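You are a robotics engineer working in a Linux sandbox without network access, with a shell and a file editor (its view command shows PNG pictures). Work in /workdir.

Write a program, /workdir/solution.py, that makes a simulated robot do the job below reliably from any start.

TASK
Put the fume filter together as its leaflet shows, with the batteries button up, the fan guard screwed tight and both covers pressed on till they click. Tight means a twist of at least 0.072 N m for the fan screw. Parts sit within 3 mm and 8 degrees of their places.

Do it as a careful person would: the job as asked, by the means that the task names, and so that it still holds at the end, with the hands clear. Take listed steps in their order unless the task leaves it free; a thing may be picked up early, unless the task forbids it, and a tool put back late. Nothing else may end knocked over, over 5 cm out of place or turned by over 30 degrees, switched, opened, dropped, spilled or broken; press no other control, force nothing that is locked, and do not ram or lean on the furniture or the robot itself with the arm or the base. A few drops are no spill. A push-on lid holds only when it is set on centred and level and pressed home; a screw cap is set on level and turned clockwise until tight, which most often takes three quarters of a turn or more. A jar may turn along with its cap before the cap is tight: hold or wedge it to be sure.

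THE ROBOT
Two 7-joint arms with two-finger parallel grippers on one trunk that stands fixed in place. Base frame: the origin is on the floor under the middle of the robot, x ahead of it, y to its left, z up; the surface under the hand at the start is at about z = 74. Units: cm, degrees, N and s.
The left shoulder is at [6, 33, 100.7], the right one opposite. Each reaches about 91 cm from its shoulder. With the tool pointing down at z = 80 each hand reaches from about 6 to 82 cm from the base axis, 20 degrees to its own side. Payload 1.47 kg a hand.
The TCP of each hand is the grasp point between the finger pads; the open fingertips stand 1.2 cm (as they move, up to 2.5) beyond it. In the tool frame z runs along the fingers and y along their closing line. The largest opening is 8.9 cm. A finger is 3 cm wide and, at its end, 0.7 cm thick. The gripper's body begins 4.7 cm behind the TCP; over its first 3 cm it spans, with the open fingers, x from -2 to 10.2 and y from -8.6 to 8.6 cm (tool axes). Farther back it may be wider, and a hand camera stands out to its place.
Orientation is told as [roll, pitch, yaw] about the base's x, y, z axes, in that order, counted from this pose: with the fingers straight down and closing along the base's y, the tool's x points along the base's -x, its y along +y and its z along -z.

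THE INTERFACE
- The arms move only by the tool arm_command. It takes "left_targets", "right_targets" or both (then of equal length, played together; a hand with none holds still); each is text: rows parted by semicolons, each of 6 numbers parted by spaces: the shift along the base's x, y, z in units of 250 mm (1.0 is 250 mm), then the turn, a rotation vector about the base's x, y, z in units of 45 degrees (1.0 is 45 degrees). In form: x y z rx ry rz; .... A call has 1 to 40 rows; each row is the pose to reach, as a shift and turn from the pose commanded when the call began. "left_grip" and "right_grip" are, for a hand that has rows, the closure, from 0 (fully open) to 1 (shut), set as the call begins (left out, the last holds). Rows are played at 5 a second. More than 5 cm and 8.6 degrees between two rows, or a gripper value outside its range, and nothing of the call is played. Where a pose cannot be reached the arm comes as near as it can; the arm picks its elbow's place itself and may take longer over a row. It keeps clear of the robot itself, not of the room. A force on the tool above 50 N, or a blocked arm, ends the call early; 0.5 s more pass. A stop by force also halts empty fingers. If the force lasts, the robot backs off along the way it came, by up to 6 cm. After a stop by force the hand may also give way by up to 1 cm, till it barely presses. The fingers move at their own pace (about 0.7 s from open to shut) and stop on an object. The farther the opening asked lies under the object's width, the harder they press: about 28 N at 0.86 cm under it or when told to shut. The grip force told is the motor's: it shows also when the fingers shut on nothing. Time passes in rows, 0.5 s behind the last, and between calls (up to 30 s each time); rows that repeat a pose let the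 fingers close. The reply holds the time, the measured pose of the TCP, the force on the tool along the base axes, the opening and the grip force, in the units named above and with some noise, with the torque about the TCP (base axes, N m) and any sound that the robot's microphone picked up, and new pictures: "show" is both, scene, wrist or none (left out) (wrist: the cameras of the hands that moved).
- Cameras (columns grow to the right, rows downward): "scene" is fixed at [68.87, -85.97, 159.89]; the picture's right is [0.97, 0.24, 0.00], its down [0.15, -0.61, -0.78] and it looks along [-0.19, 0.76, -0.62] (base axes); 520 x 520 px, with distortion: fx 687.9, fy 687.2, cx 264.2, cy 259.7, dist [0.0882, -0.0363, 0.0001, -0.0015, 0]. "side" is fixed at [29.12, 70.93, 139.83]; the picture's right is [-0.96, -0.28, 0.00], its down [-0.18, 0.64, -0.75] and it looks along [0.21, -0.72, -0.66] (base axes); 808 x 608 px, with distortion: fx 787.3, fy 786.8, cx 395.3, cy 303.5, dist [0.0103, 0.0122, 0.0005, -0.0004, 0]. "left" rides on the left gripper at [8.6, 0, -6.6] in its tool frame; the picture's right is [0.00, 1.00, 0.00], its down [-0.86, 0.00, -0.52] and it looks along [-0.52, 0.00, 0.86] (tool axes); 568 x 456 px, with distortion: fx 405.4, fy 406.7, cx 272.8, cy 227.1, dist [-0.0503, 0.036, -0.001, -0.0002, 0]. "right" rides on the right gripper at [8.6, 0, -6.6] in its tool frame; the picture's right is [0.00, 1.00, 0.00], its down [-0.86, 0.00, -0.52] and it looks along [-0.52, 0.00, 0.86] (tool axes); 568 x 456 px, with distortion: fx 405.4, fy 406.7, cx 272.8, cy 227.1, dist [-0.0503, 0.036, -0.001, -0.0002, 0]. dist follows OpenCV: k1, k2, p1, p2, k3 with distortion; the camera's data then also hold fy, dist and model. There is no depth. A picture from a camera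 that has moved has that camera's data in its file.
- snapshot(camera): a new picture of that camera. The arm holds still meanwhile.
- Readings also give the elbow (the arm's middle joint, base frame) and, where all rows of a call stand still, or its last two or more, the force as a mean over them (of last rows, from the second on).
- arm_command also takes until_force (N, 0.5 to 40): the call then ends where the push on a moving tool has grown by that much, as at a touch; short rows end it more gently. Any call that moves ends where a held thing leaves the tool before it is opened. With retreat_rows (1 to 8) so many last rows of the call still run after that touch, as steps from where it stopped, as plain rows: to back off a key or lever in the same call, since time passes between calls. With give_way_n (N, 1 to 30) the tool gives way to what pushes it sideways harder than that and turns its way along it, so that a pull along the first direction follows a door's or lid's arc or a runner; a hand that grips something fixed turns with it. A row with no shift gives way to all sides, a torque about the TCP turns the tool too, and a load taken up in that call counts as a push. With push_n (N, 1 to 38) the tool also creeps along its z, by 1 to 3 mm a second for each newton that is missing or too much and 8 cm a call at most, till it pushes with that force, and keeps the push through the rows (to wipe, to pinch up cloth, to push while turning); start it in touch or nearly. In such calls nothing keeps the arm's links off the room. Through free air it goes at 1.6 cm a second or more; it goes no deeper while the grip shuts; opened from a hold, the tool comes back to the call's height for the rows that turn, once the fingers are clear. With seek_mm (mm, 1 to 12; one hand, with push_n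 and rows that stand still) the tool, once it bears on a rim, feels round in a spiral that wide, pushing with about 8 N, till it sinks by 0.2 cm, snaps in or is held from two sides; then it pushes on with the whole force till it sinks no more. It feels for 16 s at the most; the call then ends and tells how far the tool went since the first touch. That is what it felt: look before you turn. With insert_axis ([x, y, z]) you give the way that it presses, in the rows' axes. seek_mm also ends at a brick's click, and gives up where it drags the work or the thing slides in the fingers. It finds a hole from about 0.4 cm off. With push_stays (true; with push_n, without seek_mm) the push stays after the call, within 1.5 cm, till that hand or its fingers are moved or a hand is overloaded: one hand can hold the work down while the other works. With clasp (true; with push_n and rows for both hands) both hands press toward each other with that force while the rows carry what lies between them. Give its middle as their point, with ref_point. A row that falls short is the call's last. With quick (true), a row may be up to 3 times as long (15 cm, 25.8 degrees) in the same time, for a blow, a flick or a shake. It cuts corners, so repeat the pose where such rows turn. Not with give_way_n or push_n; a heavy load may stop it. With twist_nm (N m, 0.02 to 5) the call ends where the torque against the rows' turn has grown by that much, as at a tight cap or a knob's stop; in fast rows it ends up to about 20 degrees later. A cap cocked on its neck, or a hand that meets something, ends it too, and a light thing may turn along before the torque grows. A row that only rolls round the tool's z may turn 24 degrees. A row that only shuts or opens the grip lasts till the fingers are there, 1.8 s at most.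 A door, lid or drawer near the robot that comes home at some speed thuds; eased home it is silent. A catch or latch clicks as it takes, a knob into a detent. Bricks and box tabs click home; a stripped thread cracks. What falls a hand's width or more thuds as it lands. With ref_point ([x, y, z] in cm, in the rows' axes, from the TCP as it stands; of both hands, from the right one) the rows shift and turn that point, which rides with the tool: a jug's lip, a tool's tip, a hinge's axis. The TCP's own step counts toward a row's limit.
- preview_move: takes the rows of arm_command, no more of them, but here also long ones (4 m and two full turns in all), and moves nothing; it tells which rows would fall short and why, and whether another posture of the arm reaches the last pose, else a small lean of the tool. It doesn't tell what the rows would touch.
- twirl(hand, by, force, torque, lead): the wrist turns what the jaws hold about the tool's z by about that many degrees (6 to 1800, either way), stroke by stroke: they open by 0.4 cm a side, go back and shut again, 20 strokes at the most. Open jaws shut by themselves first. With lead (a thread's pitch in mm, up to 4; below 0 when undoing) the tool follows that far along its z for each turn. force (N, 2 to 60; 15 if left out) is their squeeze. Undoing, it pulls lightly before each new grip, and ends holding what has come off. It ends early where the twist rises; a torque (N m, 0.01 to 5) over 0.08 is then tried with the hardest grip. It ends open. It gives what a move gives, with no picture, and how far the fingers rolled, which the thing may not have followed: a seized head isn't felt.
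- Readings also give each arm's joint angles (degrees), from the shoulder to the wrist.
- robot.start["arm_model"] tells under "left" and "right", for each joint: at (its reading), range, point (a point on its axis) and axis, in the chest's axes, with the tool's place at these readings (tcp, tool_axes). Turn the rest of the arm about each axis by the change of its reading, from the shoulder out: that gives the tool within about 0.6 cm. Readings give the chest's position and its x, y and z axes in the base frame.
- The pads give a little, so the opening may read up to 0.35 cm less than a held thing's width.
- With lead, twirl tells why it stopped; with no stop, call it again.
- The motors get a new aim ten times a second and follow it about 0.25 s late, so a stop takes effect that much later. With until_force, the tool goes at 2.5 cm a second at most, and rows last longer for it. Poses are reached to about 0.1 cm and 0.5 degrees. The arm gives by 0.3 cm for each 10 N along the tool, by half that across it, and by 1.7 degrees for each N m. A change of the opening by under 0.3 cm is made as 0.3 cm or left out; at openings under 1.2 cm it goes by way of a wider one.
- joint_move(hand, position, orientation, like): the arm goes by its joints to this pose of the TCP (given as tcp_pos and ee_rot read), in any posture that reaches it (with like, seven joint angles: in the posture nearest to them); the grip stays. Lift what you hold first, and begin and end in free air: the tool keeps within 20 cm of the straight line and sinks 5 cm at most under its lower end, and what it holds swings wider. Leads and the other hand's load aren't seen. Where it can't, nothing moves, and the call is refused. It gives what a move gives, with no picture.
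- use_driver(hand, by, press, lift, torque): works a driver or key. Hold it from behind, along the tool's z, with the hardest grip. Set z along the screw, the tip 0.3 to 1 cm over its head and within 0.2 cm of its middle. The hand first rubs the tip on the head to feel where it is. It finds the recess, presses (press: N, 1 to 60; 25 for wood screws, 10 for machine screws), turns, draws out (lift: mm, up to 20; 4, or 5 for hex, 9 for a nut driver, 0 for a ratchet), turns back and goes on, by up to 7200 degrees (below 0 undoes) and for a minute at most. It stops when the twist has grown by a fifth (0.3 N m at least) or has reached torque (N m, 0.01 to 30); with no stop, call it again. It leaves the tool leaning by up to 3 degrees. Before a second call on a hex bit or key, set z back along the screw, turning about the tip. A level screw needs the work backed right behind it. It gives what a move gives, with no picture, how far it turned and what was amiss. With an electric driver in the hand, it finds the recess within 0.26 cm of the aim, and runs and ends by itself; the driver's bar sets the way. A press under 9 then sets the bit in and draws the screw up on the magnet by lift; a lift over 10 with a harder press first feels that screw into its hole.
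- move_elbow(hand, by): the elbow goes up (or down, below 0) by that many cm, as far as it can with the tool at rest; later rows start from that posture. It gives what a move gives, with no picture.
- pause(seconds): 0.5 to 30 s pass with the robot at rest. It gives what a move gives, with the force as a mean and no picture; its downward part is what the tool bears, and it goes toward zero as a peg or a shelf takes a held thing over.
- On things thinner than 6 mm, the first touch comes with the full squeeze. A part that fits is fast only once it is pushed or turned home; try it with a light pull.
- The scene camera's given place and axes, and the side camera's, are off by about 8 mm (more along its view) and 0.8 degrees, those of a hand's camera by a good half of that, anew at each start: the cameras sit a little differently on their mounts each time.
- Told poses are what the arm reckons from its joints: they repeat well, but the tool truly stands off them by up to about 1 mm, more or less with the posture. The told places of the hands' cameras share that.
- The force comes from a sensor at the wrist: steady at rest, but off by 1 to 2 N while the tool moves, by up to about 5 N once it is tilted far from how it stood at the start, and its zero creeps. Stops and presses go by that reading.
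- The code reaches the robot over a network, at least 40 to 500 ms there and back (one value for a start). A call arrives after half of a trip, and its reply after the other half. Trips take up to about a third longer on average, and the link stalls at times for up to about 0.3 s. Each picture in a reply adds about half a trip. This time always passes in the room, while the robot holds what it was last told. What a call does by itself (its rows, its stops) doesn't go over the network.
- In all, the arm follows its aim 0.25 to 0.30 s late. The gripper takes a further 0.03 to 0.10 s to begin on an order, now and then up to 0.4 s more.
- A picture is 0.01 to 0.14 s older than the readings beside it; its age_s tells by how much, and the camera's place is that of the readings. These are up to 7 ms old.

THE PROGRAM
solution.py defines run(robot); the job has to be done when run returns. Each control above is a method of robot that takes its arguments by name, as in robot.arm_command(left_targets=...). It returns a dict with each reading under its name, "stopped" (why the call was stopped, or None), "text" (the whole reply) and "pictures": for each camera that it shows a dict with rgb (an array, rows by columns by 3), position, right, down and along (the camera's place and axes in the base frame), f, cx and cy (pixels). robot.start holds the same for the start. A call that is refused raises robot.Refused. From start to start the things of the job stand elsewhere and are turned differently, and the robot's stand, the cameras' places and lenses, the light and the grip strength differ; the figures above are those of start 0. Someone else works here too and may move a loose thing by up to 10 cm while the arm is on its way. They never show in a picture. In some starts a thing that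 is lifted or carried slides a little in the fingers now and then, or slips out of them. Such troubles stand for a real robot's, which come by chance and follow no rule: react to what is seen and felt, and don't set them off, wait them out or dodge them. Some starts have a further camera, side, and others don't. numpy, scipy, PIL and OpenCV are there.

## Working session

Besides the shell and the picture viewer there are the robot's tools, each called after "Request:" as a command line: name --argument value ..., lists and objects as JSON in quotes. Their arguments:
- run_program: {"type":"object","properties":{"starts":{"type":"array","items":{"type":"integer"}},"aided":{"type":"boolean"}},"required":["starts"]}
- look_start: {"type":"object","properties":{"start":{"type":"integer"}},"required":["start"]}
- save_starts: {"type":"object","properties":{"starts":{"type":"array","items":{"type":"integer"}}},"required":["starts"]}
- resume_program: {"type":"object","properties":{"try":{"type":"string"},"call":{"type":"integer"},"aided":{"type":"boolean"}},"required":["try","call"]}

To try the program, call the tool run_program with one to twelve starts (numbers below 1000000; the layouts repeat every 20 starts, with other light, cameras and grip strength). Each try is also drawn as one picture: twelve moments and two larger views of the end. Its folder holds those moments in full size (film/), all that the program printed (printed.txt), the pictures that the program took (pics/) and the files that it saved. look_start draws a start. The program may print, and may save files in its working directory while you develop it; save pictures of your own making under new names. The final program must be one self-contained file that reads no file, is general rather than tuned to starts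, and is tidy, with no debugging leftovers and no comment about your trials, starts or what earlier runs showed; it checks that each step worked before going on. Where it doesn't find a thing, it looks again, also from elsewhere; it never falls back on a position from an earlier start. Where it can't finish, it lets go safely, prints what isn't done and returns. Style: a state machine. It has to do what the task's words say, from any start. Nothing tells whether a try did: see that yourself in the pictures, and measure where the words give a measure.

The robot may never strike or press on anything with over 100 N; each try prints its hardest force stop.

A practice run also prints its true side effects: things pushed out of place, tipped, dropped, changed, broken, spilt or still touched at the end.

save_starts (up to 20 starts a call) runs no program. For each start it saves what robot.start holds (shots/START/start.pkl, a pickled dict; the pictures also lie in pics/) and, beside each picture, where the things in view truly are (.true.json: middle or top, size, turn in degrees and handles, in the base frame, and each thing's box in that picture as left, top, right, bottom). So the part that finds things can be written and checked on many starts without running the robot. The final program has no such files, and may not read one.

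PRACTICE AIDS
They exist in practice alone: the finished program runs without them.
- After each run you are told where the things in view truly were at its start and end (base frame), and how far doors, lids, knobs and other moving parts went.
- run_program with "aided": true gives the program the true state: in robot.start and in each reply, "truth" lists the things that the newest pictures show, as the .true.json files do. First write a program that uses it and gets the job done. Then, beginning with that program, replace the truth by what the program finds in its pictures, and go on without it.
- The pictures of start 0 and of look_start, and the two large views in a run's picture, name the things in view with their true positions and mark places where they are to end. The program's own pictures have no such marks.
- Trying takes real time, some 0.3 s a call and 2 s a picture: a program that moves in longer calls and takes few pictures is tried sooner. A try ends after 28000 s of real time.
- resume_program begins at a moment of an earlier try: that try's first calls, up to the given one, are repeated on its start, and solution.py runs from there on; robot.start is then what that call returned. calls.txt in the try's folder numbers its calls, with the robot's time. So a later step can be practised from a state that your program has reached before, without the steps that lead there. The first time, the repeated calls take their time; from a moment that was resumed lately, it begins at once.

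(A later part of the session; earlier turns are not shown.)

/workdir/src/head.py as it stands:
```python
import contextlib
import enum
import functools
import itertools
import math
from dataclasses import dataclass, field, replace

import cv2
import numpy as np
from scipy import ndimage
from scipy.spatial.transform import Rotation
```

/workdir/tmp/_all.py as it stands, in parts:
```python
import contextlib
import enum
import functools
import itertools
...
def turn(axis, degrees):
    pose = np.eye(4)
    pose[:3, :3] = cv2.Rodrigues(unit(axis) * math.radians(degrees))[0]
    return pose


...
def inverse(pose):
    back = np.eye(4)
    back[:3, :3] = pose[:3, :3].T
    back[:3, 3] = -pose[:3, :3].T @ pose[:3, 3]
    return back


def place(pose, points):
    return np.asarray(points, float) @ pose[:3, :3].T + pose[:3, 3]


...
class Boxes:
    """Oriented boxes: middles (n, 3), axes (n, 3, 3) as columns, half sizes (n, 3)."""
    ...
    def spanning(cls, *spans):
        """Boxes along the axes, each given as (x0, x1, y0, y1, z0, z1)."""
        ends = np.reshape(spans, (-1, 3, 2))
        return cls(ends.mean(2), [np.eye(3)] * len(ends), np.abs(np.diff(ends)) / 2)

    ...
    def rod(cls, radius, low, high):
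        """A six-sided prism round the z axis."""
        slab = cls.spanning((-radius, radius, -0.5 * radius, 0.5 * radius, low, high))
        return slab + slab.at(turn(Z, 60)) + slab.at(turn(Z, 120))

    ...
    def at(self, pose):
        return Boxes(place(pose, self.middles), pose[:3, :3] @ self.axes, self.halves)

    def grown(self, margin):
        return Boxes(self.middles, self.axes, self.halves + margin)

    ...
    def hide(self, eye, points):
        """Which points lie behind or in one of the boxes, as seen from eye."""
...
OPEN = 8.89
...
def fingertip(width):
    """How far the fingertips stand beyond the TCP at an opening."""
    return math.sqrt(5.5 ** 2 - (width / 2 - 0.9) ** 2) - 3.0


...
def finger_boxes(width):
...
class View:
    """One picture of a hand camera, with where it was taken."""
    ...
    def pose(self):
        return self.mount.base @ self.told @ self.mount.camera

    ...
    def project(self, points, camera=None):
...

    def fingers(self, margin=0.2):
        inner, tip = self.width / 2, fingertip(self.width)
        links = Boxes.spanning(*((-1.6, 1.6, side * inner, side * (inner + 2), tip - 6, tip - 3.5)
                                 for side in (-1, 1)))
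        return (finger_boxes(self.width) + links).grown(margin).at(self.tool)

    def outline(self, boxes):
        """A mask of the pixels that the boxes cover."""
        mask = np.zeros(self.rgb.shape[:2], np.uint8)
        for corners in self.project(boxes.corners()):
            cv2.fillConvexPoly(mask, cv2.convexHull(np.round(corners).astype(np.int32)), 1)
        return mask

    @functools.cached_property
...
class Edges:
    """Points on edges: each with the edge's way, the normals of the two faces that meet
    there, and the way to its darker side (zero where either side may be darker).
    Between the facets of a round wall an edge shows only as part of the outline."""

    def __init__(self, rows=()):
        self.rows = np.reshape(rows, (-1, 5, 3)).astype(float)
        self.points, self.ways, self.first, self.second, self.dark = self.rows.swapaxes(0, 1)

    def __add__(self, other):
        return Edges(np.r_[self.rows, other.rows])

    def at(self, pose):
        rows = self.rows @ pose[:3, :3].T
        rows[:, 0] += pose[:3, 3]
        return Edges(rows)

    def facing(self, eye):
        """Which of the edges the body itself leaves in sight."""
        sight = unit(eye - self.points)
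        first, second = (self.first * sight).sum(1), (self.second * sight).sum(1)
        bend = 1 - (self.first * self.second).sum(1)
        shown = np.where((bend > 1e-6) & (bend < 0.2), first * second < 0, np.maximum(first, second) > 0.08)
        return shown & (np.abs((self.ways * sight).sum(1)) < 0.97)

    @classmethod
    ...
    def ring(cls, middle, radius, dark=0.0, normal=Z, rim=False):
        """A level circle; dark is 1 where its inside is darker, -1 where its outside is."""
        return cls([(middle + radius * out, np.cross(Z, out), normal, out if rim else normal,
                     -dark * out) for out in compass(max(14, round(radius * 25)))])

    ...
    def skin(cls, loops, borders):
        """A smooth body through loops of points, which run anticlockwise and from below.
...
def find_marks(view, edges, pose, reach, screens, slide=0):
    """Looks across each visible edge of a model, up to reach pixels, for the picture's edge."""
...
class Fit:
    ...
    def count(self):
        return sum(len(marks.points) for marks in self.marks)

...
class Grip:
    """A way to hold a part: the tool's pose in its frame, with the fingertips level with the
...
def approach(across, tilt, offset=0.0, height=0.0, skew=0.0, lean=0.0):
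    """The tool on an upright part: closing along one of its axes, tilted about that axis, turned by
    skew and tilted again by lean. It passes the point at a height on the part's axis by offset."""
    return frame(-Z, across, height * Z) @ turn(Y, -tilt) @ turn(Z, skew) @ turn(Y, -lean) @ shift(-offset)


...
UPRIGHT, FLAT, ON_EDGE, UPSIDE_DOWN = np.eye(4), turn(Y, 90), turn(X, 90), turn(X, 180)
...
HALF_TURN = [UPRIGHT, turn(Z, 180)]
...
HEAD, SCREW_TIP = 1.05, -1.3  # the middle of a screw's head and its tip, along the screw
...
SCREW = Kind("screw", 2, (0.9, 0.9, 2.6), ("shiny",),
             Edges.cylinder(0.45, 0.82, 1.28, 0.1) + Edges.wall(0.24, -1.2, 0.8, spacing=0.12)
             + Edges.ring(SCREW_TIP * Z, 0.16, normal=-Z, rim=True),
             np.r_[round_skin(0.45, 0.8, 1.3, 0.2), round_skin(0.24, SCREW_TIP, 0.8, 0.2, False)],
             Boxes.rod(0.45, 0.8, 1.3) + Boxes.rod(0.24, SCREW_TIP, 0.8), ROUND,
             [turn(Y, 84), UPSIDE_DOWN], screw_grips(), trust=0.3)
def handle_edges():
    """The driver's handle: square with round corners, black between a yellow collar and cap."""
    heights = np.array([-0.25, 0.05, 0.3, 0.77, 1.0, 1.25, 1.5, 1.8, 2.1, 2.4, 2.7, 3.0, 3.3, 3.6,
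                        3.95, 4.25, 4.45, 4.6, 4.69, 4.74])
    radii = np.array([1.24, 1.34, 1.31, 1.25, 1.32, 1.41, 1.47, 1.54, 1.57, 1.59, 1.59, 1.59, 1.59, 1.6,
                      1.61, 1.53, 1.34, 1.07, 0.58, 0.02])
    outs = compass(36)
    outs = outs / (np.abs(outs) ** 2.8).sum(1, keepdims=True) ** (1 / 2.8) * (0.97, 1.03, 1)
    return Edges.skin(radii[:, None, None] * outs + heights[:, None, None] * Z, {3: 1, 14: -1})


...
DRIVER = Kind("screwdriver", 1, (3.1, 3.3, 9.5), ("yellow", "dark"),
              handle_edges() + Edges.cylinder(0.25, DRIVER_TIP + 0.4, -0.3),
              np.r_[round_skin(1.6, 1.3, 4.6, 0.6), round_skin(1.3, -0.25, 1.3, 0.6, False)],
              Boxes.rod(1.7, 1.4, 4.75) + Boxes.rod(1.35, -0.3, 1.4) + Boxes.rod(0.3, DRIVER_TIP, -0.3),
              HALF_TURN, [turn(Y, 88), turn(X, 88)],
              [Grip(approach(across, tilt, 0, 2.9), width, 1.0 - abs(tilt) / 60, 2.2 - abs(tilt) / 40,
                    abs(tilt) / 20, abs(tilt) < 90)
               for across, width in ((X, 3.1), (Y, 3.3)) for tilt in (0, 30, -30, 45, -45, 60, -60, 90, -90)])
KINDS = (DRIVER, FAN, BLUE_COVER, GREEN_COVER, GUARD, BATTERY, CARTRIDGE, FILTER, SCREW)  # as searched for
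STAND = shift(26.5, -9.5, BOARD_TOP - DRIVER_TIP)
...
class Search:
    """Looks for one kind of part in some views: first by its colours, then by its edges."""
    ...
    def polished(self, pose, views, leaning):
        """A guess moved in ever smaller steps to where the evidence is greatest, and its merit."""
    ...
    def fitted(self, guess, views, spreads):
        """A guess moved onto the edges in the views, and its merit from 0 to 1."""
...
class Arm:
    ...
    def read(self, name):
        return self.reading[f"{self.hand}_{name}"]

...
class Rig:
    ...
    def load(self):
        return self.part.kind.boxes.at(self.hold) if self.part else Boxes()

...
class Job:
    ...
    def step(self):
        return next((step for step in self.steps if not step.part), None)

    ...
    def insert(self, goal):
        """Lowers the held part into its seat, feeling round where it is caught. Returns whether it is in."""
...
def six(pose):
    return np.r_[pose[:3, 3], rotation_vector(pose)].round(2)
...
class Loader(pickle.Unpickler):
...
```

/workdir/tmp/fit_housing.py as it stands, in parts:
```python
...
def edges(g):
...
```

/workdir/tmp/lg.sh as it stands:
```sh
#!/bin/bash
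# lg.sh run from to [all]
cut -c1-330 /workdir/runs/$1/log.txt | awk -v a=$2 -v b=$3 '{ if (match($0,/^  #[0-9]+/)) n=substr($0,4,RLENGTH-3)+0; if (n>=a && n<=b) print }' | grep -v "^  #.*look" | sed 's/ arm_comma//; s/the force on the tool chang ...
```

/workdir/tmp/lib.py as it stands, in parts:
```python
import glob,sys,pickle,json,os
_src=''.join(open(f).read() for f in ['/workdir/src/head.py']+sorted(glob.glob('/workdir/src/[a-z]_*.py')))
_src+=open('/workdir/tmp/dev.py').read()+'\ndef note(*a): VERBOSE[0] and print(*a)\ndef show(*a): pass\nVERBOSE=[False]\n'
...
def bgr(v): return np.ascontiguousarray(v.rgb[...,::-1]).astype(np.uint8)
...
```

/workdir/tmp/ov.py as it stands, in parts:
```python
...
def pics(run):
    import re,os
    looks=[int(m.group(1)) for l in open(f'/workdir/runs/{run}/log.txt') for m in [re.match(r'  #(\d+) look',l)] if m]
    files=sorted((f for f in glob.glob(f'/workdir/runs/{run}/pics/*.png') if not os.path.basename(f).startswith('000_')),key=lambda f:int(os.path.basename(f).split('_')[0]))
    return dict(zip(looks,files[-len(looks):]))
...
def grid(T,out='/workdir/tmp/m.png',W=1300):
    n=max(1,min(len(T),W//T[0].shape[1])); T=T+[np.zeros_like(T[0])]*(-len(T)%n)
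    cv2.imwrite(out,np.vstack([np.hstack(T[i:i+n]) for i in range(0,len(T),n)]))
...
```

```bash
cd /workdir && for s in 0 13 4; do echo "--- $s"; grep -E "^(==|TROUBLE|lowered|sought|aimed|hold|seated|plan)" runs/022_start$s/log.txt | grep -vE "^== (PLAN|TAKE|CHECK|RECOVER)" | sed 's/np.float64//g; s/array//g; s/  */ /g' | cut -c1-135 | head -64; done
```

```text
--- 0
== CALIBRATE @0 battery setbacks=0 cpu=0
== SURVEY @31 battery setbacks=0 cpu=6
plan battery right FIT tilt 0 w 1.8 3.6 cost 1.04 [ 8.67 -12.32 -1.02 -0.02 -0.02 28.82] [-7.4 1.2 -0.6 0. 0. 30. ]
== FIT @106 battery setbacks=0 cpu=182
hold battery [ 0.43 -0. -0.05 0.03 10.34 -0. ] 0.33 0.5 56
aimed [-0.03 0.01 3.81 0.09 -0.35 -0.11]
lowered 3.5
sought [ 0.18 -0.21 3.29 0.35 -0.99 0.91] 
lowered 3.34
hold battery [-0.22 0.01 -0.17 0.01 -3.57 -0. ] 0.28 0.44 49
aimed [ 0.02 0.11 3.93 -0.12 -0.12 -0.32]
lowered 3.48
sought [-0.02 -0.15 3.4 0.19 -1.08 -1.1 ] 
lowered 3.39
hold battery [ -0.42 0.01 0.11 0.01 -10.36 -0. ] 0.14 0.5 44
aimed [-0.07 0.04 3.78 -0.01 -0.05 0.03]
lowered 3.23
sought [-0.09 -0.11 3.21 -0.04 -0.77 1.19] 
lowered 3.14
TROUBLE the part does not go in
== SET_DOWN @141 battery setbacks=1 cpu=184
hold battery [ -0.23 -0.02 -0.18 0.07 -10.36 0.01] 0.37 0.72 42
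plan battery right FIT tilt 0 w 1.8 3.6 cost 1.02 [ 5.91 -18.05 -1.03 -0. -0.02 -94.39] [ -7.4 1.2 -0.6 -0. 0. -90. ]
== FIT @163 battery setbacks=1.5 cpu=188
hold battery [-0.02 0.01 0.01 -0.15 -0.17 0. ] 0.75 0.85 52
aimed [-0.03 -0.04 3.83 0.01 0.13 0.09]
lowered 3.53
sought [ 0.03 0.02 -0.1 0.31 0.03 0.09] (right hand): it sank and bears again, or is held from two sides; the commanded pose is now the
lowered -0.1
seated? [-0.01 -0.02 -0.18 -0.06 -0.44 -0.05] 0.56
plan battery left FIT tilt 0 w 1.8 3.6 cost 1.27 [-27.41 -12.48 -1.05 -0.03 -0.01 174.87] [ -7.4 -1.2 -0.6 -0. 0. -90. ]
== FIT @186 battery setbacks=0 cpu=189
hold battery [-0.03 -0.01 0. 0.09 -0.07 -0. ] 0.73 0.75 52
aimed [-0.03 -0.05 3.8 -0.24 -0.44 -0.03]
lowered -0.04
seated? [ 0.02 -0.07 -0.13 0.26 1.13 -0.01] 0.61
plan yellow filter left FIT tilt 0 w 4.6 6.3999999999999995 cost 2.05 [-26.49 -6.01 -1.01 -0.01 -0. -0.01] [-4.4 0. -0.6 0. 0. 0. ]
== FIT @204 yellow filter setbacks=0 cpu=190
hold yellow filter [-0.11 -0.02 0. 0.09 -0.44 -0.04] 0.86 0.86 72
aimed [-0.02 0.02 3.85 0.09 0.51 0.03]
lowered 0.05
seated? [-0.07 -0.01 0.04 0.12 0.75 0.2 ] 0.75
plan carbon cartridge left FIT tilt 0 w 4.6 6.3999999999999995 cost 1.42 [-21.09 0.3 -1.02 0.08 0.03 1.94] [-2.5 -0. -0.6 0. 0. 0. ]
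== FIT @222 carbon cartridge setbacks=0 cpu=190
hold carbon cartridge [-0.02 0. 0.01 0. -0.34 -0.02] 0.75 0.75 74
aimed [ 0.06 0.04 3.87 -0.07 0.01 0.22]
lowered 0.09
seated? [-0.03 -0.02 0.05 0.06 0.62 0.69] 0.71
plan carbon cartridge left FIT tilt 0 w 4.6 6.3999999999999995 cost 1.59 [-16.58 7.9 -1. -0.01 -0.03 -53.67] [-0.3 -0. -0.6 0. 0. 0. ]
== FIT @240 carbon cartridge setbacks=0 cpu=190
hold carbon cartridge [ 0.05 -0. 0.1 0.06 1.79 -0.1 ] 0.79 0.92 74
aimed [ 0.01 0.05 3.87 0.19 -0.02 -0.04]
lowered 0.43
sought [ 0.04 0.03 0.01 -0.91 -0.72 -0.21] (left hand): it sank and bears again, or is held from two sides; the commanded pose is now t
lowered 0.01
seated? [-0.14 -0.05 0.03 0.08 1.03 0.14] 0.79
plan fan right FIT tilt 0 w 5.0 6.8 cost 1.24 [ -0.8 -11.82 -2.87 0.4 -0.09 149.39] [ 5.5 0. 0.7 0. -0. 180. ]
== FIT @263 fan setbacks=0 cpu=191
hold fan [ 0.01 -0.01 0.02 0.11 -0.08 0.04] 0.69 0.7 171
aimed [ 0.02 -0.07 0.67 -0.14 -0. 0.04]
lowered -0.11
seated? [-0.04 -0.1 -0.1 -0.24 0.07 -0.02] 0.7
plan fan guard left FIT tilt 0 w 5.6 7.3999999999999995 cost 1.28 [ 26.31 -1.98 -3.15 0.04 -0.46 -123.51] [ 5.5 0. 1.28 0. 0. 180. ]
== FIT @282 fan guard setbacks=0 cpu=192
--- 13
== CALIBRATE @0 battery setbacks=0 cpu=0
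== SURVEY @31 battery setbacks=0 cpu=6
plan battery left FIT tilt 0 w 1.8 3.6 cost 1.04 [ 13.92 -4.76 -1.04 -0.18 -0.05 149.86] [ -7.4 1.2 -0.6 0. 0. 150. ]
== FIT @139 battery setbacks=0 cpu=195
hold battery [-0.09 0.04 -0.02 -0.15 -0.03 -0. ] 0.63 0.62 49
aimed [-0.09 -0.07 3.85 -0.19 0.17 -0.19]
lowered 3.41
sought [ 0.19 0.3 -0.23 0.2 0.06 0.11] n row 1 (left hand): it sank and bears again, or is held from two sides; the commanded pose is n
lowered -0.23
seated? [ 0.07 -0.06 -0. -0.35 0.23 -0.08] 0.57
plan battery left FIT tilt 0 w 1.8 3.6 cost 1.18 [ -7.93 -8.35 -1.14 0.87 -0.32 143.43] [ -7.4 -1.2 -0.6 0. -0. -90. ]
== FIT @161 battery setbacks=0 cpu=196
hold battery [ 0.06 0.01 0.01 -0.09 0.01 0. ] 0.68 0.69 50
aimed [-0.04 0.01 3.87 -0.11 0.04 -0.02]
lowered -0.02
seated? [ 0.06 0.02 -0.11 -0.48 1.12 -0.09] 0.6
plan yellow filter left FIT tilt 0 w 4.6 6.3999999999999995 cost 2.06 [ -26.5 -6.04 -1.07 -0.12 -0.24 -179.75] [-4.4 0. -0.6 0. 0. 0. ]
== FIT @179 yellow filter setbacks=0 cpu=197
hold yellow filter [-0.08 -0.02 0.02 0.06 -0.18 0. ] 0.84 0.87 73
aimed [ 0.04 0.05 3.9 0.22 0.25 -0.31]
lowered 0.07
seated? [-0.01 -0.07 0.07 0.46 -0.24 0.04] 0.74
plan carbon cartridge left FIT tilt 0 w 4.6 6.3999999999999995 cost 1.43 [-26.15 14.29 -1.92 -0.1 -0.21 3.24] [-2.5 0. -0.6 0. 0. 0. ]
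== FIT @197 carbon cartridge setbacks=0 cpu=197
hold carbon cartridge [-0.04 -0. -0.01 -0. 0.06 -0.01] 0.68 0.71 74
aimed [-0.02 0.02 3.81 -0.09 -0.11 -0.29]
lowered 0.04
seated? [-0.04 -0.03 0.09 0.32 0.26 0.11] 0.64
plan carbon cartridge right FIT tilt 0 w 4.6 6.3999999999999995 cost 1.64 [-18.94 -21.55 -1.12 -0.03 0.08 71.05] [-0.3 0. -0.6 0. 0. 0.
== FIT @216 carbon cartridge setbacks=0 cpu=198
hold carbon cartridge [-0.1 0.02 -0.01 -0.06 0.12 0.05] 0.84 0.83 72
aimed [-0.05 -0.04 3.82 0.06 -0.04 -0.05]
lowered 3.52
sought [-0.06 -0.16 -0.07 -0.34 0.56 0.05] (right hand): it sank and bears again, or is held from two sides; the commanded pose is now 
lowered -0.08
seated? [-0.01 0.01 -0.01 -0.11 1.06 0.1 ] 0.79
plan fan left FIT tilt 0 w 5.0 6.8 cost 1.27 [ 9.94 -15. -2.99 1.97 -0.15 -145.96] [ 5.5 -0. 0.7 0. -0. 180. ]
TROUBLE the part is not where it was
== LOCATE @237 fan setbacks=1 cpu=199
plan fan left FIT tilt 0 w 5.0 6.8 cost 1.23 [ 3.84 -9.34 -2.88 -0.08 -0.13 37.56] [ 5.5 -0. 0.7 0. 0. 0. ]
== FIT @261 fan setbacks=1 cpu=204
hold fan [ 0.07 0.01 0.03 0.08 -0.14 -0.07] 0.65 0.66 172
aimed [ 0.06 -0.05 0.66 -0.34 -0.07 -0.01]
lowered 0.4
sought [-0.05 -0.05 -0. -0.04 -0.37 0.19] 
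lowered -0.0
seated? [ 0.12 -0.07 0.03 -0.06 0.09 0.39] 0.53
plan fan guard right FIT tilt 0 w 7.4 8.89 cost 1.67 [ 28.8 6.6 -3.18 -0.1 1.12 -13.51] [ 5.5 -0. 1.28 0. 0. 0. ]
== FIT @284 fan guard setbacks=0 cpu=205
hold fan guard [-0.07 -0.01 0.09 0.13 -0.28 -0.2 ] 0.83 0.86 324
aimed [-0.04 0.04 0.85 -0.2 -0.25 0.04]
lowered 0.47
sought [-0.1 -0.25 -0.05 1.2 0.15 -0.05] 
lowered -0.05
seated? [ 0.19 -0.09 -0.04 -0.06 0.5 -0.12] 0.74
plan screw left FIT tilt 24 w 0.9 2.7 cost 1.62 [ 19.66 9.12 -3.21 44.22 75.29 -49.03] [ 5.5 2.7 2.3 -0. 0. -75. ]
TROUBLE the fingers met something
== LOCATE @305 screw setbacks=1 cpu=205
plan screw left FIT tilt 24 w 0.9 2.7 cost 1.62 [ 19.65 9.1 -3.22 44.98 74.99 -49.87] [ 5.5 2.7 2.3 -0. 0. -75. ]
TROUBLE the fingers met something
== LOCATE @321 screw setbacks=2 cpu=207
plan screw left FIT tilt 24 w 0.9 2.7 cost 1.62 [ 19.68 9.12 -3.22 45.16 74.91 -50.07] [ 5.5 2.7 2.3 -0. 0. -75. ]
TROUBLE the fingers met something
== LOCATE @337 screw setbacks=3 cpu=208
--- 4
== CALIBRATE @0 battery setbacks=0 cpu=0
== SURVEY @31 battery setbacks=0 cpu=6
plan battery left FIT tilt 0 w 1.8 3.6 cost 1.09 [ -9.92 -7.56 -1.04 0.05 -0.07 -90.68] [ -7.4 1.2 -0.6 -0. -0. -90. ]
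TROUBLE the part is not where it was
== LOCATE @158 battery setbacks=1 cpu=226
plan battery left FIT tilt 0 w 1.8 3.6 cost 1.02 [-10.55 -9.05 -1.04 -0.4 0.31 -90.67] [ -7.4 1.2 -0.6 -0. -0. -90. ]
== FIT @174 battery setbacks=1 cpu=229
hold battery [ 0.06 -0.02 0.01 0.1 -0.23 0. ] 0.72 0.78 49
aimed [-0.05 -0.04 3.84 -0. -0.08 0.37]
lowered 3.48
sought [ 0.27 -0.24 3.29 -0.1 -0.48 -0.43] 
lowered 3.29
hold battery [ -0.33 0.01 -0.11 0.12 -11.53 0.01] 0.33 0.8 45
aimed [-0.08 0.06 3.84 0.03 0.16 0.03]
lowered 3.39
sought [ 0.26 -0.38 3.29 0.13 -1.04 0.25] 
lowered 3.29
hold battery [ -0.16 -0. -0.21 0.09 -10.43 0.03] 0.2 0.85 42
TROUBLE the part has slid too far in the fingers
== SET_DOWN @199 battery setbacks=2 cpu=230
hold battery [-0. 0. -0. 0.08 0.01 0.03] 0.92 0.94 41
plan battery left FIT tilt 0 w 1.8 3.6 cost 1.1 [-11.75 -13.76 -1.03 0.47 0.09 -97.85] [ -7.4 1.2 -0.6 -0. -0. -90. ]
TROUBLE the part is not where it was
== LOCATE @217 battery setbacks=3.5 cpu=233
plan battery left FIT tilt 0 w 1.8 3.6 cost 1.01 [-12.73 -15.09 -1.03 -0.01 0.45 -94.18] [ -7.4 1.2 -0.6 -0. -0. -90. ]
== FIT @233 battery setbacks=3.5 cpu=236
hold battery [ 0.07 -0.01 0.02 0.17 -0.17 0. ] 0.67 0.75 53
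aimed [ 0.01 -0.02 3.85 -0.23 0.14 0.31]
lowered 3.5
sought [ 0.07 -0.32 3.31 -0.33 -0.76 -0.09] 
lowered 3.3
hold battery [ -0.26 -0.02 -0.11 0.18 -10.24 0.01] 0.31 0.76 46
aimed [ 0.01 0.08 3.89 0.25 -0.02 0.2 ]
lowered 3.39
sought [ 0.44 -0.17 3.23 0.24 -0.62 -1.7 ] 
lowered 3.26
hold battery [ -0.15 0. -0.24 0.08 -12.14 0.02] 0.5 0.63 43
TROUBLE the part has slid too far in the fingers
== SET_DOWN @258 battery setbacks=4.5 cpu=237
hold battery [-0.04 0.01 -0.02 0.03 -1.03 0.01] 0.76 0.93 41
plan battery left FIT tilt 0 w 1.8 3.6 cost 1.03 [-11.98 -12.06 -1.03 0.03 0.43 -93.43] [ -7.4 1.2 -0.6 -0. -0. -90. ]
== FIT @281 battery setbacks=5.0 cpu=239
hold battery [ 0.03 0.02 0. -0.14 -0.16 -0. ] 0.71 0.76 48
aimed [ 0.02 0.02 3.91 0.26 -0.08 -0.04]
lowered 3.48
sought [-0.04 -0.27 3.36 -0.33 -0.89 0.26] 
lowered 3.36
hold battery [-0.26 -0.03 -0.07 0.15 -9.06 0.01] 0.39 0.69 46
aimed [-0.03 -0.03 3.85 -0.19 -0.23 0.13]
lowered 3.4
sought [-0.13 -0.05 3.36 -0.48 -0.93 0.58] 
lowered 3.36
hold battery [-0.16 0. -0.12 0.08 -8.19 0.02] 0.23 0.83 41
aimed [ 0.02 0.12 3.86 0.29 -0.04 0.12]
lowered 3.41
sought [ 0.42 -0.11 3.32 0.18 -0.94 -1.21] 
lowered 3.31
TROUBLE the part does not go in
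== SET_DOWN @316 battery setbacks=6.0 cpu=241
hold battery [-0.11 0.01 -0.22 0.01 -9.42 0.01] 0.19 0.91 33
plan battery left FIT tilt 0 w 1.8 3.6 cost 1.02 [-11.99 -12.03 -1.04 0.01 0.01 -94.47] [ -7.4 1.2 -0.6 -0. -0. -90. ]
== FIT @339 battery setbacks=6.5 cpu=244
hold battery [-0.06 -0.02 0.01 0.17 -0.23 0. ] 0.73 0.76 49
aimed [-0.06 -0. 3.84 0.37 -0.44 -0.08]
```

```bash
cd /workdir && tmp/lg.sh 022_start0 97 124 all | cut -c1-250;  python3 tmp/ov.py 150 1.4 022_start0:100-170:hold,sight
```

```text
inspect screw (([-27.38, -20.57, -3.27, 117.48, 6.03, -130.39]), (0.76))
== PLAN @97 battery setbacks=0 cpu=180
plan battery right FIT tilt 0 w 1.8 3.6 cost 1.04 [8.67 -12.32 -1.02 -0.02 -0.02 28.82] [-7.4 1.2 -0.6 0. 0. 30. ]
== TAKE @97 battery setbacks=0 cpu=182
 #98 t=313.4 l n=8 {} p=[27.88, 50.06, 105.05] r=[-0.2, -0.1, 60.0] f=[-0.2, -0.3, -0.2] w=8.89 
 #99 t=314.7 r n=1 {'grip': 0.595} p=[27.94, -49.99, 104.97] r=[-0.1, 0.0, -59.8] f=[-0.6, -0.1, 0.3] w=3.63 
 #100 t=319.3 r n=15 {} p=[44.19, -1.23, 87.68] r=[-0.1, -0.1, -60.9] f=[-0.4, -0.4, 0.3] w=3.63 
sight [0.02 0.02 -0.01 0. -0.03 3.59] 0.73
 #102 t=322.8 r n=7 {'uf': 4} p=[44.2, -1.23, 81.7] r=[-0.3, -0.1, -57.6] f=[-0.1, -0.2, 0.3] w=3.63 
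sight [0.03 -0.04 -0.01 -0. -0.03 -6.42] 0.66
 #104 t=324.6 r n=2 {'uf': 4} p=[44.3, -1.18, 81.19] r=[0.3, 0.1, -63.8] f=[-0.4, -0.2, 0.3] w=3.63 
at take [0.02 0.08 -0.01 -0.25 0.11 -0.11]
 #105 t=326.0 r n=1 {'grip': 0.899} p=[44.32, -1.18, 81.2] r=[0.3, 0.1, -63.8] f=[-0.4, -0.2, 0.4] w=1.8 
 #106 t=327.1 r n=2 {} p=[44.26, -1.27, 84.24] r=[0.3, 0.1, -63.8] f=[-0.4, -0.2, 0.0] w=1.8 
== FIT @106 battery setbacks=0 cpu=182
 #107 t=330.2 r n=11 {} p=[57.74, 14.84, 86.24] r=[0.0, 0.2, -59.6] f=[-0.3, -0.3, -0.4] w=1.8 
hold battery [0.43 -0. -0.05 0.03 10.34 -0. ] 0.33 0.5 56
housing [-0.03 -0.02 0. 0. -0. -0.03]
 #109 t=331.8 r n=1 {} p=[57.64, 14.95, 86.06] r=[0.1, -3.4, -59.7] f=[-0.2, -0.3, -0.2] w=1.8 
 #110 t=332.9 r n=1 {} p=[57.63, 15.01, 85.71] r=[-0.3, -6.7, -59.6] f=[-0.4, -0.1, -0.3] w=1.8 
 #111 t=334.0 r n=1 {} p=[57.5, 15.15, 85.42] r=[0.4, -10.3, -60.0] f=[0.0, -0.3, -0.3] w=1.8 
aimed [-0.03 0.01 3.81 0.09 -0.35 -0.11]
 #112 t=335.3 r n=9 {'uf': 3} p=[57.53, 15.21, 85.12] r=[0.4, -10.3, -60.0] f=[-0.6, -0.6, 0.5] w=1.8 row 3 TOUCH 
 #113 t=336.5 r n=8 {'uf': 3} p=[57.52, 15.21, 85.11] r=[0.5, -10.3, -60.0] f=[-0.4, -0.3, 0.6] w=1.8 row 2 TOUCH 
lowered 3.5
 #115 t=354.2 r n=1 {'push_n': 10, 'seek_mm': 2.5} p=[57.66, 14.91, 84.9] r=[1.1, -10.4, -59.1] f=[1.8, 1.6, 6.8] w=1.76 {'the right tool went since the first touch': [0.15, -0.29, -0.2]}
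sought [0.18 -0.21 3.29 0.35 -0.99 0.91] 
 #116 t=355.3 r n=8 {'uf': 3} p=[57.62, 14.8, 84.97] r=[0.9, -10.1, -59.7] f=[0.0, 0.4, 1.2] w=1.76 row 2 TOUCH 
 #117 t=356.5 r n=8 {'uf': 3} p=[57.57, 14.76, 84.95] r=[0.6, -10.0, -60.1] f=[-0.3, 0.0, 1.2] w=1.76 row 2 TOUCH 
lowered 3.34
 #118 t=357.8 r n=2 {} p=[57.54, 14.72, 86.26] r=[0.1, -10.4, -60.0] f=[-0.5, -0.3, 0.1] w=1.76 
hold battery [-0.22 0.01 -0.17 0.01 -3.57 -0. ] 0.28 0.44 49
housing [0.05 0.07 0. 0. -0. -0.15]
 #120 t=359.4 r n=1 {} p=[57.52, 14.82, 85.89] r=[0.5, -9.2, -60.1] f=[-0.3, -0.3, 0.1] w=1.76 
 #121 t=360.6 r n=1 {} p=[57.59, 14.9, 85.55] r=[-0.3, -7.5, -59.5] f=[-0.3, -0.3, -0.2] w=1.76 
 #122 t=361.7 r n=1 {} p=[57.65, 15.17, 85.36] r=[0.1, -6.8, -60.3] f=[-0.3, -0.4, 0.3] w=1.76 
aimed [0.02 0.11 3.93 -0.12 -0.12 -0.32]
 #123 t=363.0 r n=9 {'uf': 3} p=[57.65, 15.06, 84.91] r=[0.1, -6.8, -60.3] f=[-0.7, -0.2, 0.9] w=1.76 row 3 TOUCH 
 #124 t=364.2 r n=8 {'uf': 3} p=[57.65, 15.05, 84.91] r=[0.1, -6.9, -60.3] f=[-0.6, -0.3, 0.9] w=1.76 row 2 TOUCH 
lowered 3.48
```

View /workdir/tmp/m.png

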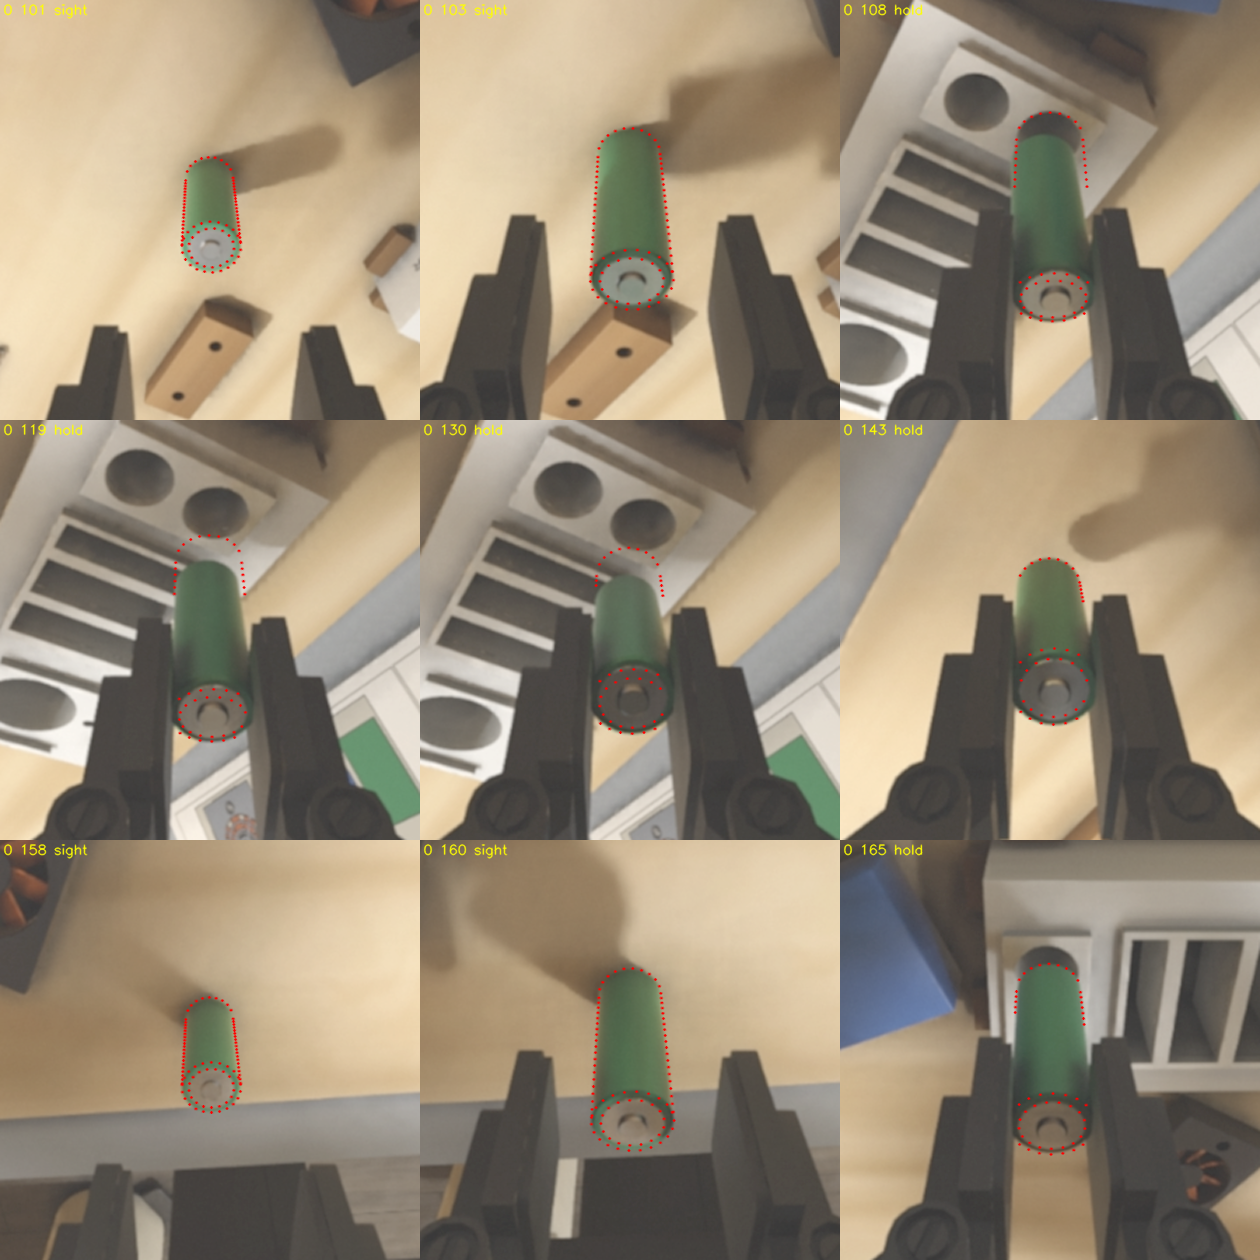

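```bash
cd /workdir && cp -r src bak/src_28_2215 && grep -ho "'heard': [^}]*" runs/0*/log.txt | sort | uniq -c | head; grep -ho "stopped[^\\]*" runs/01*/printed.txt | cut -c1-140 | sort | uniq -c | sort -rn | head -12
cat > tmp/rp.py <<'E'
"""replay helpers: states and views of a run"""
import sys,re; sys.path.insert(0,'/workdir/tmp')
from lib import *
import _all, ov
class Run:
    def __init__(s,name):
        s.name=name; s.P=ov.pics(name); s.lines=open(f'/workdir/runs/{name}/log.txt').read().splitlines()
        s.width={}; w={'r':OPEN,'l':OPEN}; s.hand={}
        for l in s.lines:
            m=re.match(r'  #(\d+) t=\S+ (\w) .* w=([\d.]+)',l)
            if m: w[m.group(2)]=float(m.group(3))
            m=re.match(r'  #(\d+) look (\w+)',l)
            if m: s.width[int(m.group(1))]=w[m.group(2)[0]]; s.hand[int(m.group(1))]=m.group(2)
        s.states=[]
        with open(f'/workdir/runs/{name}/states.pkl','rb') as f:
            while True:
                try: s.states.append(pickle.load(f))
                except EOFError: break
    def job(s,call,state=None):
        n,st,blob=[x for x in s.states if x[0]<=call and state in (None,x[1])][-1]
        return Loader(io.BytesIO(blob)).load()
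    def view(s,n,job):
        f=s.P[n]; p=json.load(open(f[:-4]+'.json')); p['rgb']=cv2.imread(f)[...,::-1]
        v=View(p,s.width[n],job.rig.arms[s.hand[n]].mount); v.name=n; return v
    def looks(s,a,b): return [n for n in sorted(s.P) if a<=n<=b]
    def spans(s,state):
        return [(x[0],y[0]) for x,y in zip(s.states,s.states[1:]) if x[1]==state]
    def noted(s,prefix):
        out=[];n=0
        for l in s.lines:
            m=re.match(r'  #(\d+)',l)
            if m: n=int(m.group(1))
            if l.startswith(prefix): out.append((n,l))
        return out
def tile(v,edges,pose,r=100,S=2,text='',screens=Boxes(),c=None):
    m=find_marks(v,edges,pose,2,screens+v.fingers())
    return ov.tile(bgr(v),v.project(place(pose,m.points)),v.project(pose[:3,3]) if c is None else c,r,S,f'{v.name} {text}')
E
python3 - <<'E'
import re
def sub(f,a,b,n=1):
    s=open('/workdir/src/'+f).read(); assert s.count(a)>=1,(f,a); open('/workdir/src/'+f,'w').write(s.replace(a,b,n))
sub('c_vision.py','''    def fingers(self, margin=0.2):
        inner, tip = self.width / 2, fingertip(self.width)
        links = Boxes.spanning(*((-1.6, 1.6, side * inner, side * (inner + 2), tip - 6, tip - 3.5)
                                 for side in (-1, 1)))
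        return (finger_boxes(self.width) + links).grown(margin).at(self.tool)
''','''    def fingers(self, margin=0.2):
        width = round(self.width + 0.2, 2)  # their inner faces are known better than the rest
        inner, tip = width / 2, fingertip(width)
        links = Boxes.spanning(*((-1.6, 1.6, side * inner, side * (inner + 2), tip - 6, tip - 3.5)
                                 for side in (-1, 1)))
        return (finger_boxes(width) + links).grown(margin).at(self.tool)

    def as_from(self, other):
        """This picture as if it were taken from another's place: true for what the hand holds."""
        twin = copy.copy(self)
        twin.told = other.told
        return twin
''')
sub('head.py','import enum\n','import copy\nimport enum\n')
sub('c_vision.py','''    Between the facets of a round wall an edge shows only as part of the outline."""

    def __init__(self, rows=()):
        self.rows = np.reshape(rows, (-1, 5, 3)).astype(float)
''','''    Between the facets of a round wall an edge shows only as part of the outline.
    The core is a part of the body that may hide some of its own edges."""

    def __init__(self, rows=(), core=None):
        self.rows, self.core = np.reshape(rows, (-1, 5, 3)).astype(float), core
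''')
sub('c_vision.py','return Edges(np.r_[self.rows, other.rows])','return Edges(np.r_[self.rows, other.rows], self.core or other.core)')
sub('c_vision.py','        return Edges(rows)\n','        return Edges(rows, self.core and self.core.at(pose))\n')
sub('c_vision.py','''        return shown & (np.abs((self.ways * sight).sum(1)) < 0.97)
''','''        shown &= np.abs((self.ways * sight).sum(1)) < 0.97
        if self.core:
            shown[shown] = ~self.core.hide(eye, self.points[shown])
        return shown
''')
sub('d_things.py','''             + Edges.ring(SCREW_TIP * Z, 0.16, normal=-Z, rim=True),''','''             + Edges.ring(SCREW_TIP * Z, 0.16, normal=-Z, rim=True) + Edges(core=Boxes.rod(0.39, 0.84, 1.26)),''')
sub('d_things.py','''    return Edges.skin(radii[:, None, None] * outs + heights[:, None, None] * Z, {3: 1, 14: -1})
''','''    return (Edges.skin(radii[:, None, None] * outs + heights[:, None, None] * Z, {3: 1, 14: -1})
            + Edges.ring(heights[0] * Z, 1.3, normal=-Z, rim=True)
            + Edges(core=Boxes.rod(1.05, -0.2, 4.4) + Boxes.rod(1.33, 1.9, 4.1)))
''')
sub('d_things.py','''              HALF_TURN, [turn(Y, 88), turn(X, 88)],
              [Grip(approach(across, tilt, 0, 2.9), width, 1.0 - abs(tilt) / 60, 2.2 - abs(tilt) / 40,
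                    abs(tilt) / 20, abs(tilt) < 90)
               for across, width in ((X, 3.1), (Y, 3.3)) for tilt in (0, 30, -30, 45, -45, 60, -60, 90, -90)])''','''              [UPRIGHT], [turn(axis, 88) for axis in (Y, X, -Y, -X)],
              [Grip(approach(across, tilt, 0, 2.9), 3.1 + 0.2 * abs(across[1]), 1.0 - abs(tilt) / 60,
                    2.2 - abs(tilt) / 40, abs(tilt) / 20, abs(tilt) < 90)
               for across in (X, Y, -X, -Y) for tilt in (0, 30, -30, 45, -45, 60, -60, 90, -90)])''')
E
cat > tmp/t1.py <<'E'
from rp import *
R=Run('022_start9'); T=[]
for n in (447,449,486,488,490,684,686,699):
    job=R.job(n); v=R.view(n,job); d=[p for p in job.world.parts if p.kind is DRIVER][0]
    S=Search(job.world,DRIVER,[v],d); pose,merit=S.fitted(job.world.housing@STAND@turn(Z,12),[v],(0.3,0.3,0.05,3,3,10))
    print(n,six(inverse(job.world.housing)@pose),round(merit,2)); T.append(tile(v,DRIVER.edges,pose,110,1.45,'%.2f'%merit,S.screens))
for n in (346,348,350,352,406):
    job=R.job(n-1); v=R.view(n,job); seat=job.world.housing@job.step.seat
    S=Search(job.world,SCREW,[v],job.part); pose,merit=S.fitted(seat,[v],(0.1,0.1,0.3,1.5,1.5,1.5))
    print(n,six(inverse(seat)@pose),round(merit,2),S.polished(seat,[v],False)[1]); T.append(tile(v,SCREW.edges,pose,40,4,'%.2f'%merit,S.screens,v.project(place(pose,Z)))[:319,:319])
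ov.grid([t[:319,:319] for t in T])
E
cd tmp && OMP_NUM_THREADS=1 timeout 300 python3 t1.py
```

```text
      3 'heard': 'snap'
      1 'heard': 'thud'
447 [26.45 -9.58  1.22  0.37 -0.7  11.91] 0.45
449 [26.44 -9.56  1.18  0.17 -0.45 10.99] 0.43
486 [26.22 -9.35  1.14 -0.63 -0.15 10.18] 0.35
488 [26.23 -9.43  1.18 -1.97 -1.58 11.42] 0.57
490 [26.22 -9.31  1.13  0.58 -0.22  8.03] 0.33
684 [26.3  -9.41  1.18 -2.12 -2.5  10.3 ] 0.6
686 [26.3  -9.43  1.12 -2.59 -2.03  6.69] 0.47
699 [26.39 -9.58  1.16  0.06  1.51  0.15] 0.58
346 [-0.02  0.02 -0.01 -0.05  0.04 -0.  ] 0.49 0.3742479266542377
348 [-0.04 -0.04 -0.29  0.31 -0.2   0.  ] 0.58 0.36243677139282227
350 [ 0.04  0.22 -0.16 -1.19  0.23  0.01] 0.45 0.37718025582735654
352 [-0.03 -0.22 -0.07  0.91 -0.09 -0.01] 0.46 0.4437630393288352
406 [-0.03 -0.01 -0.08  0.1  -0.29  0.01] 0.46 0.3975497159090909
```

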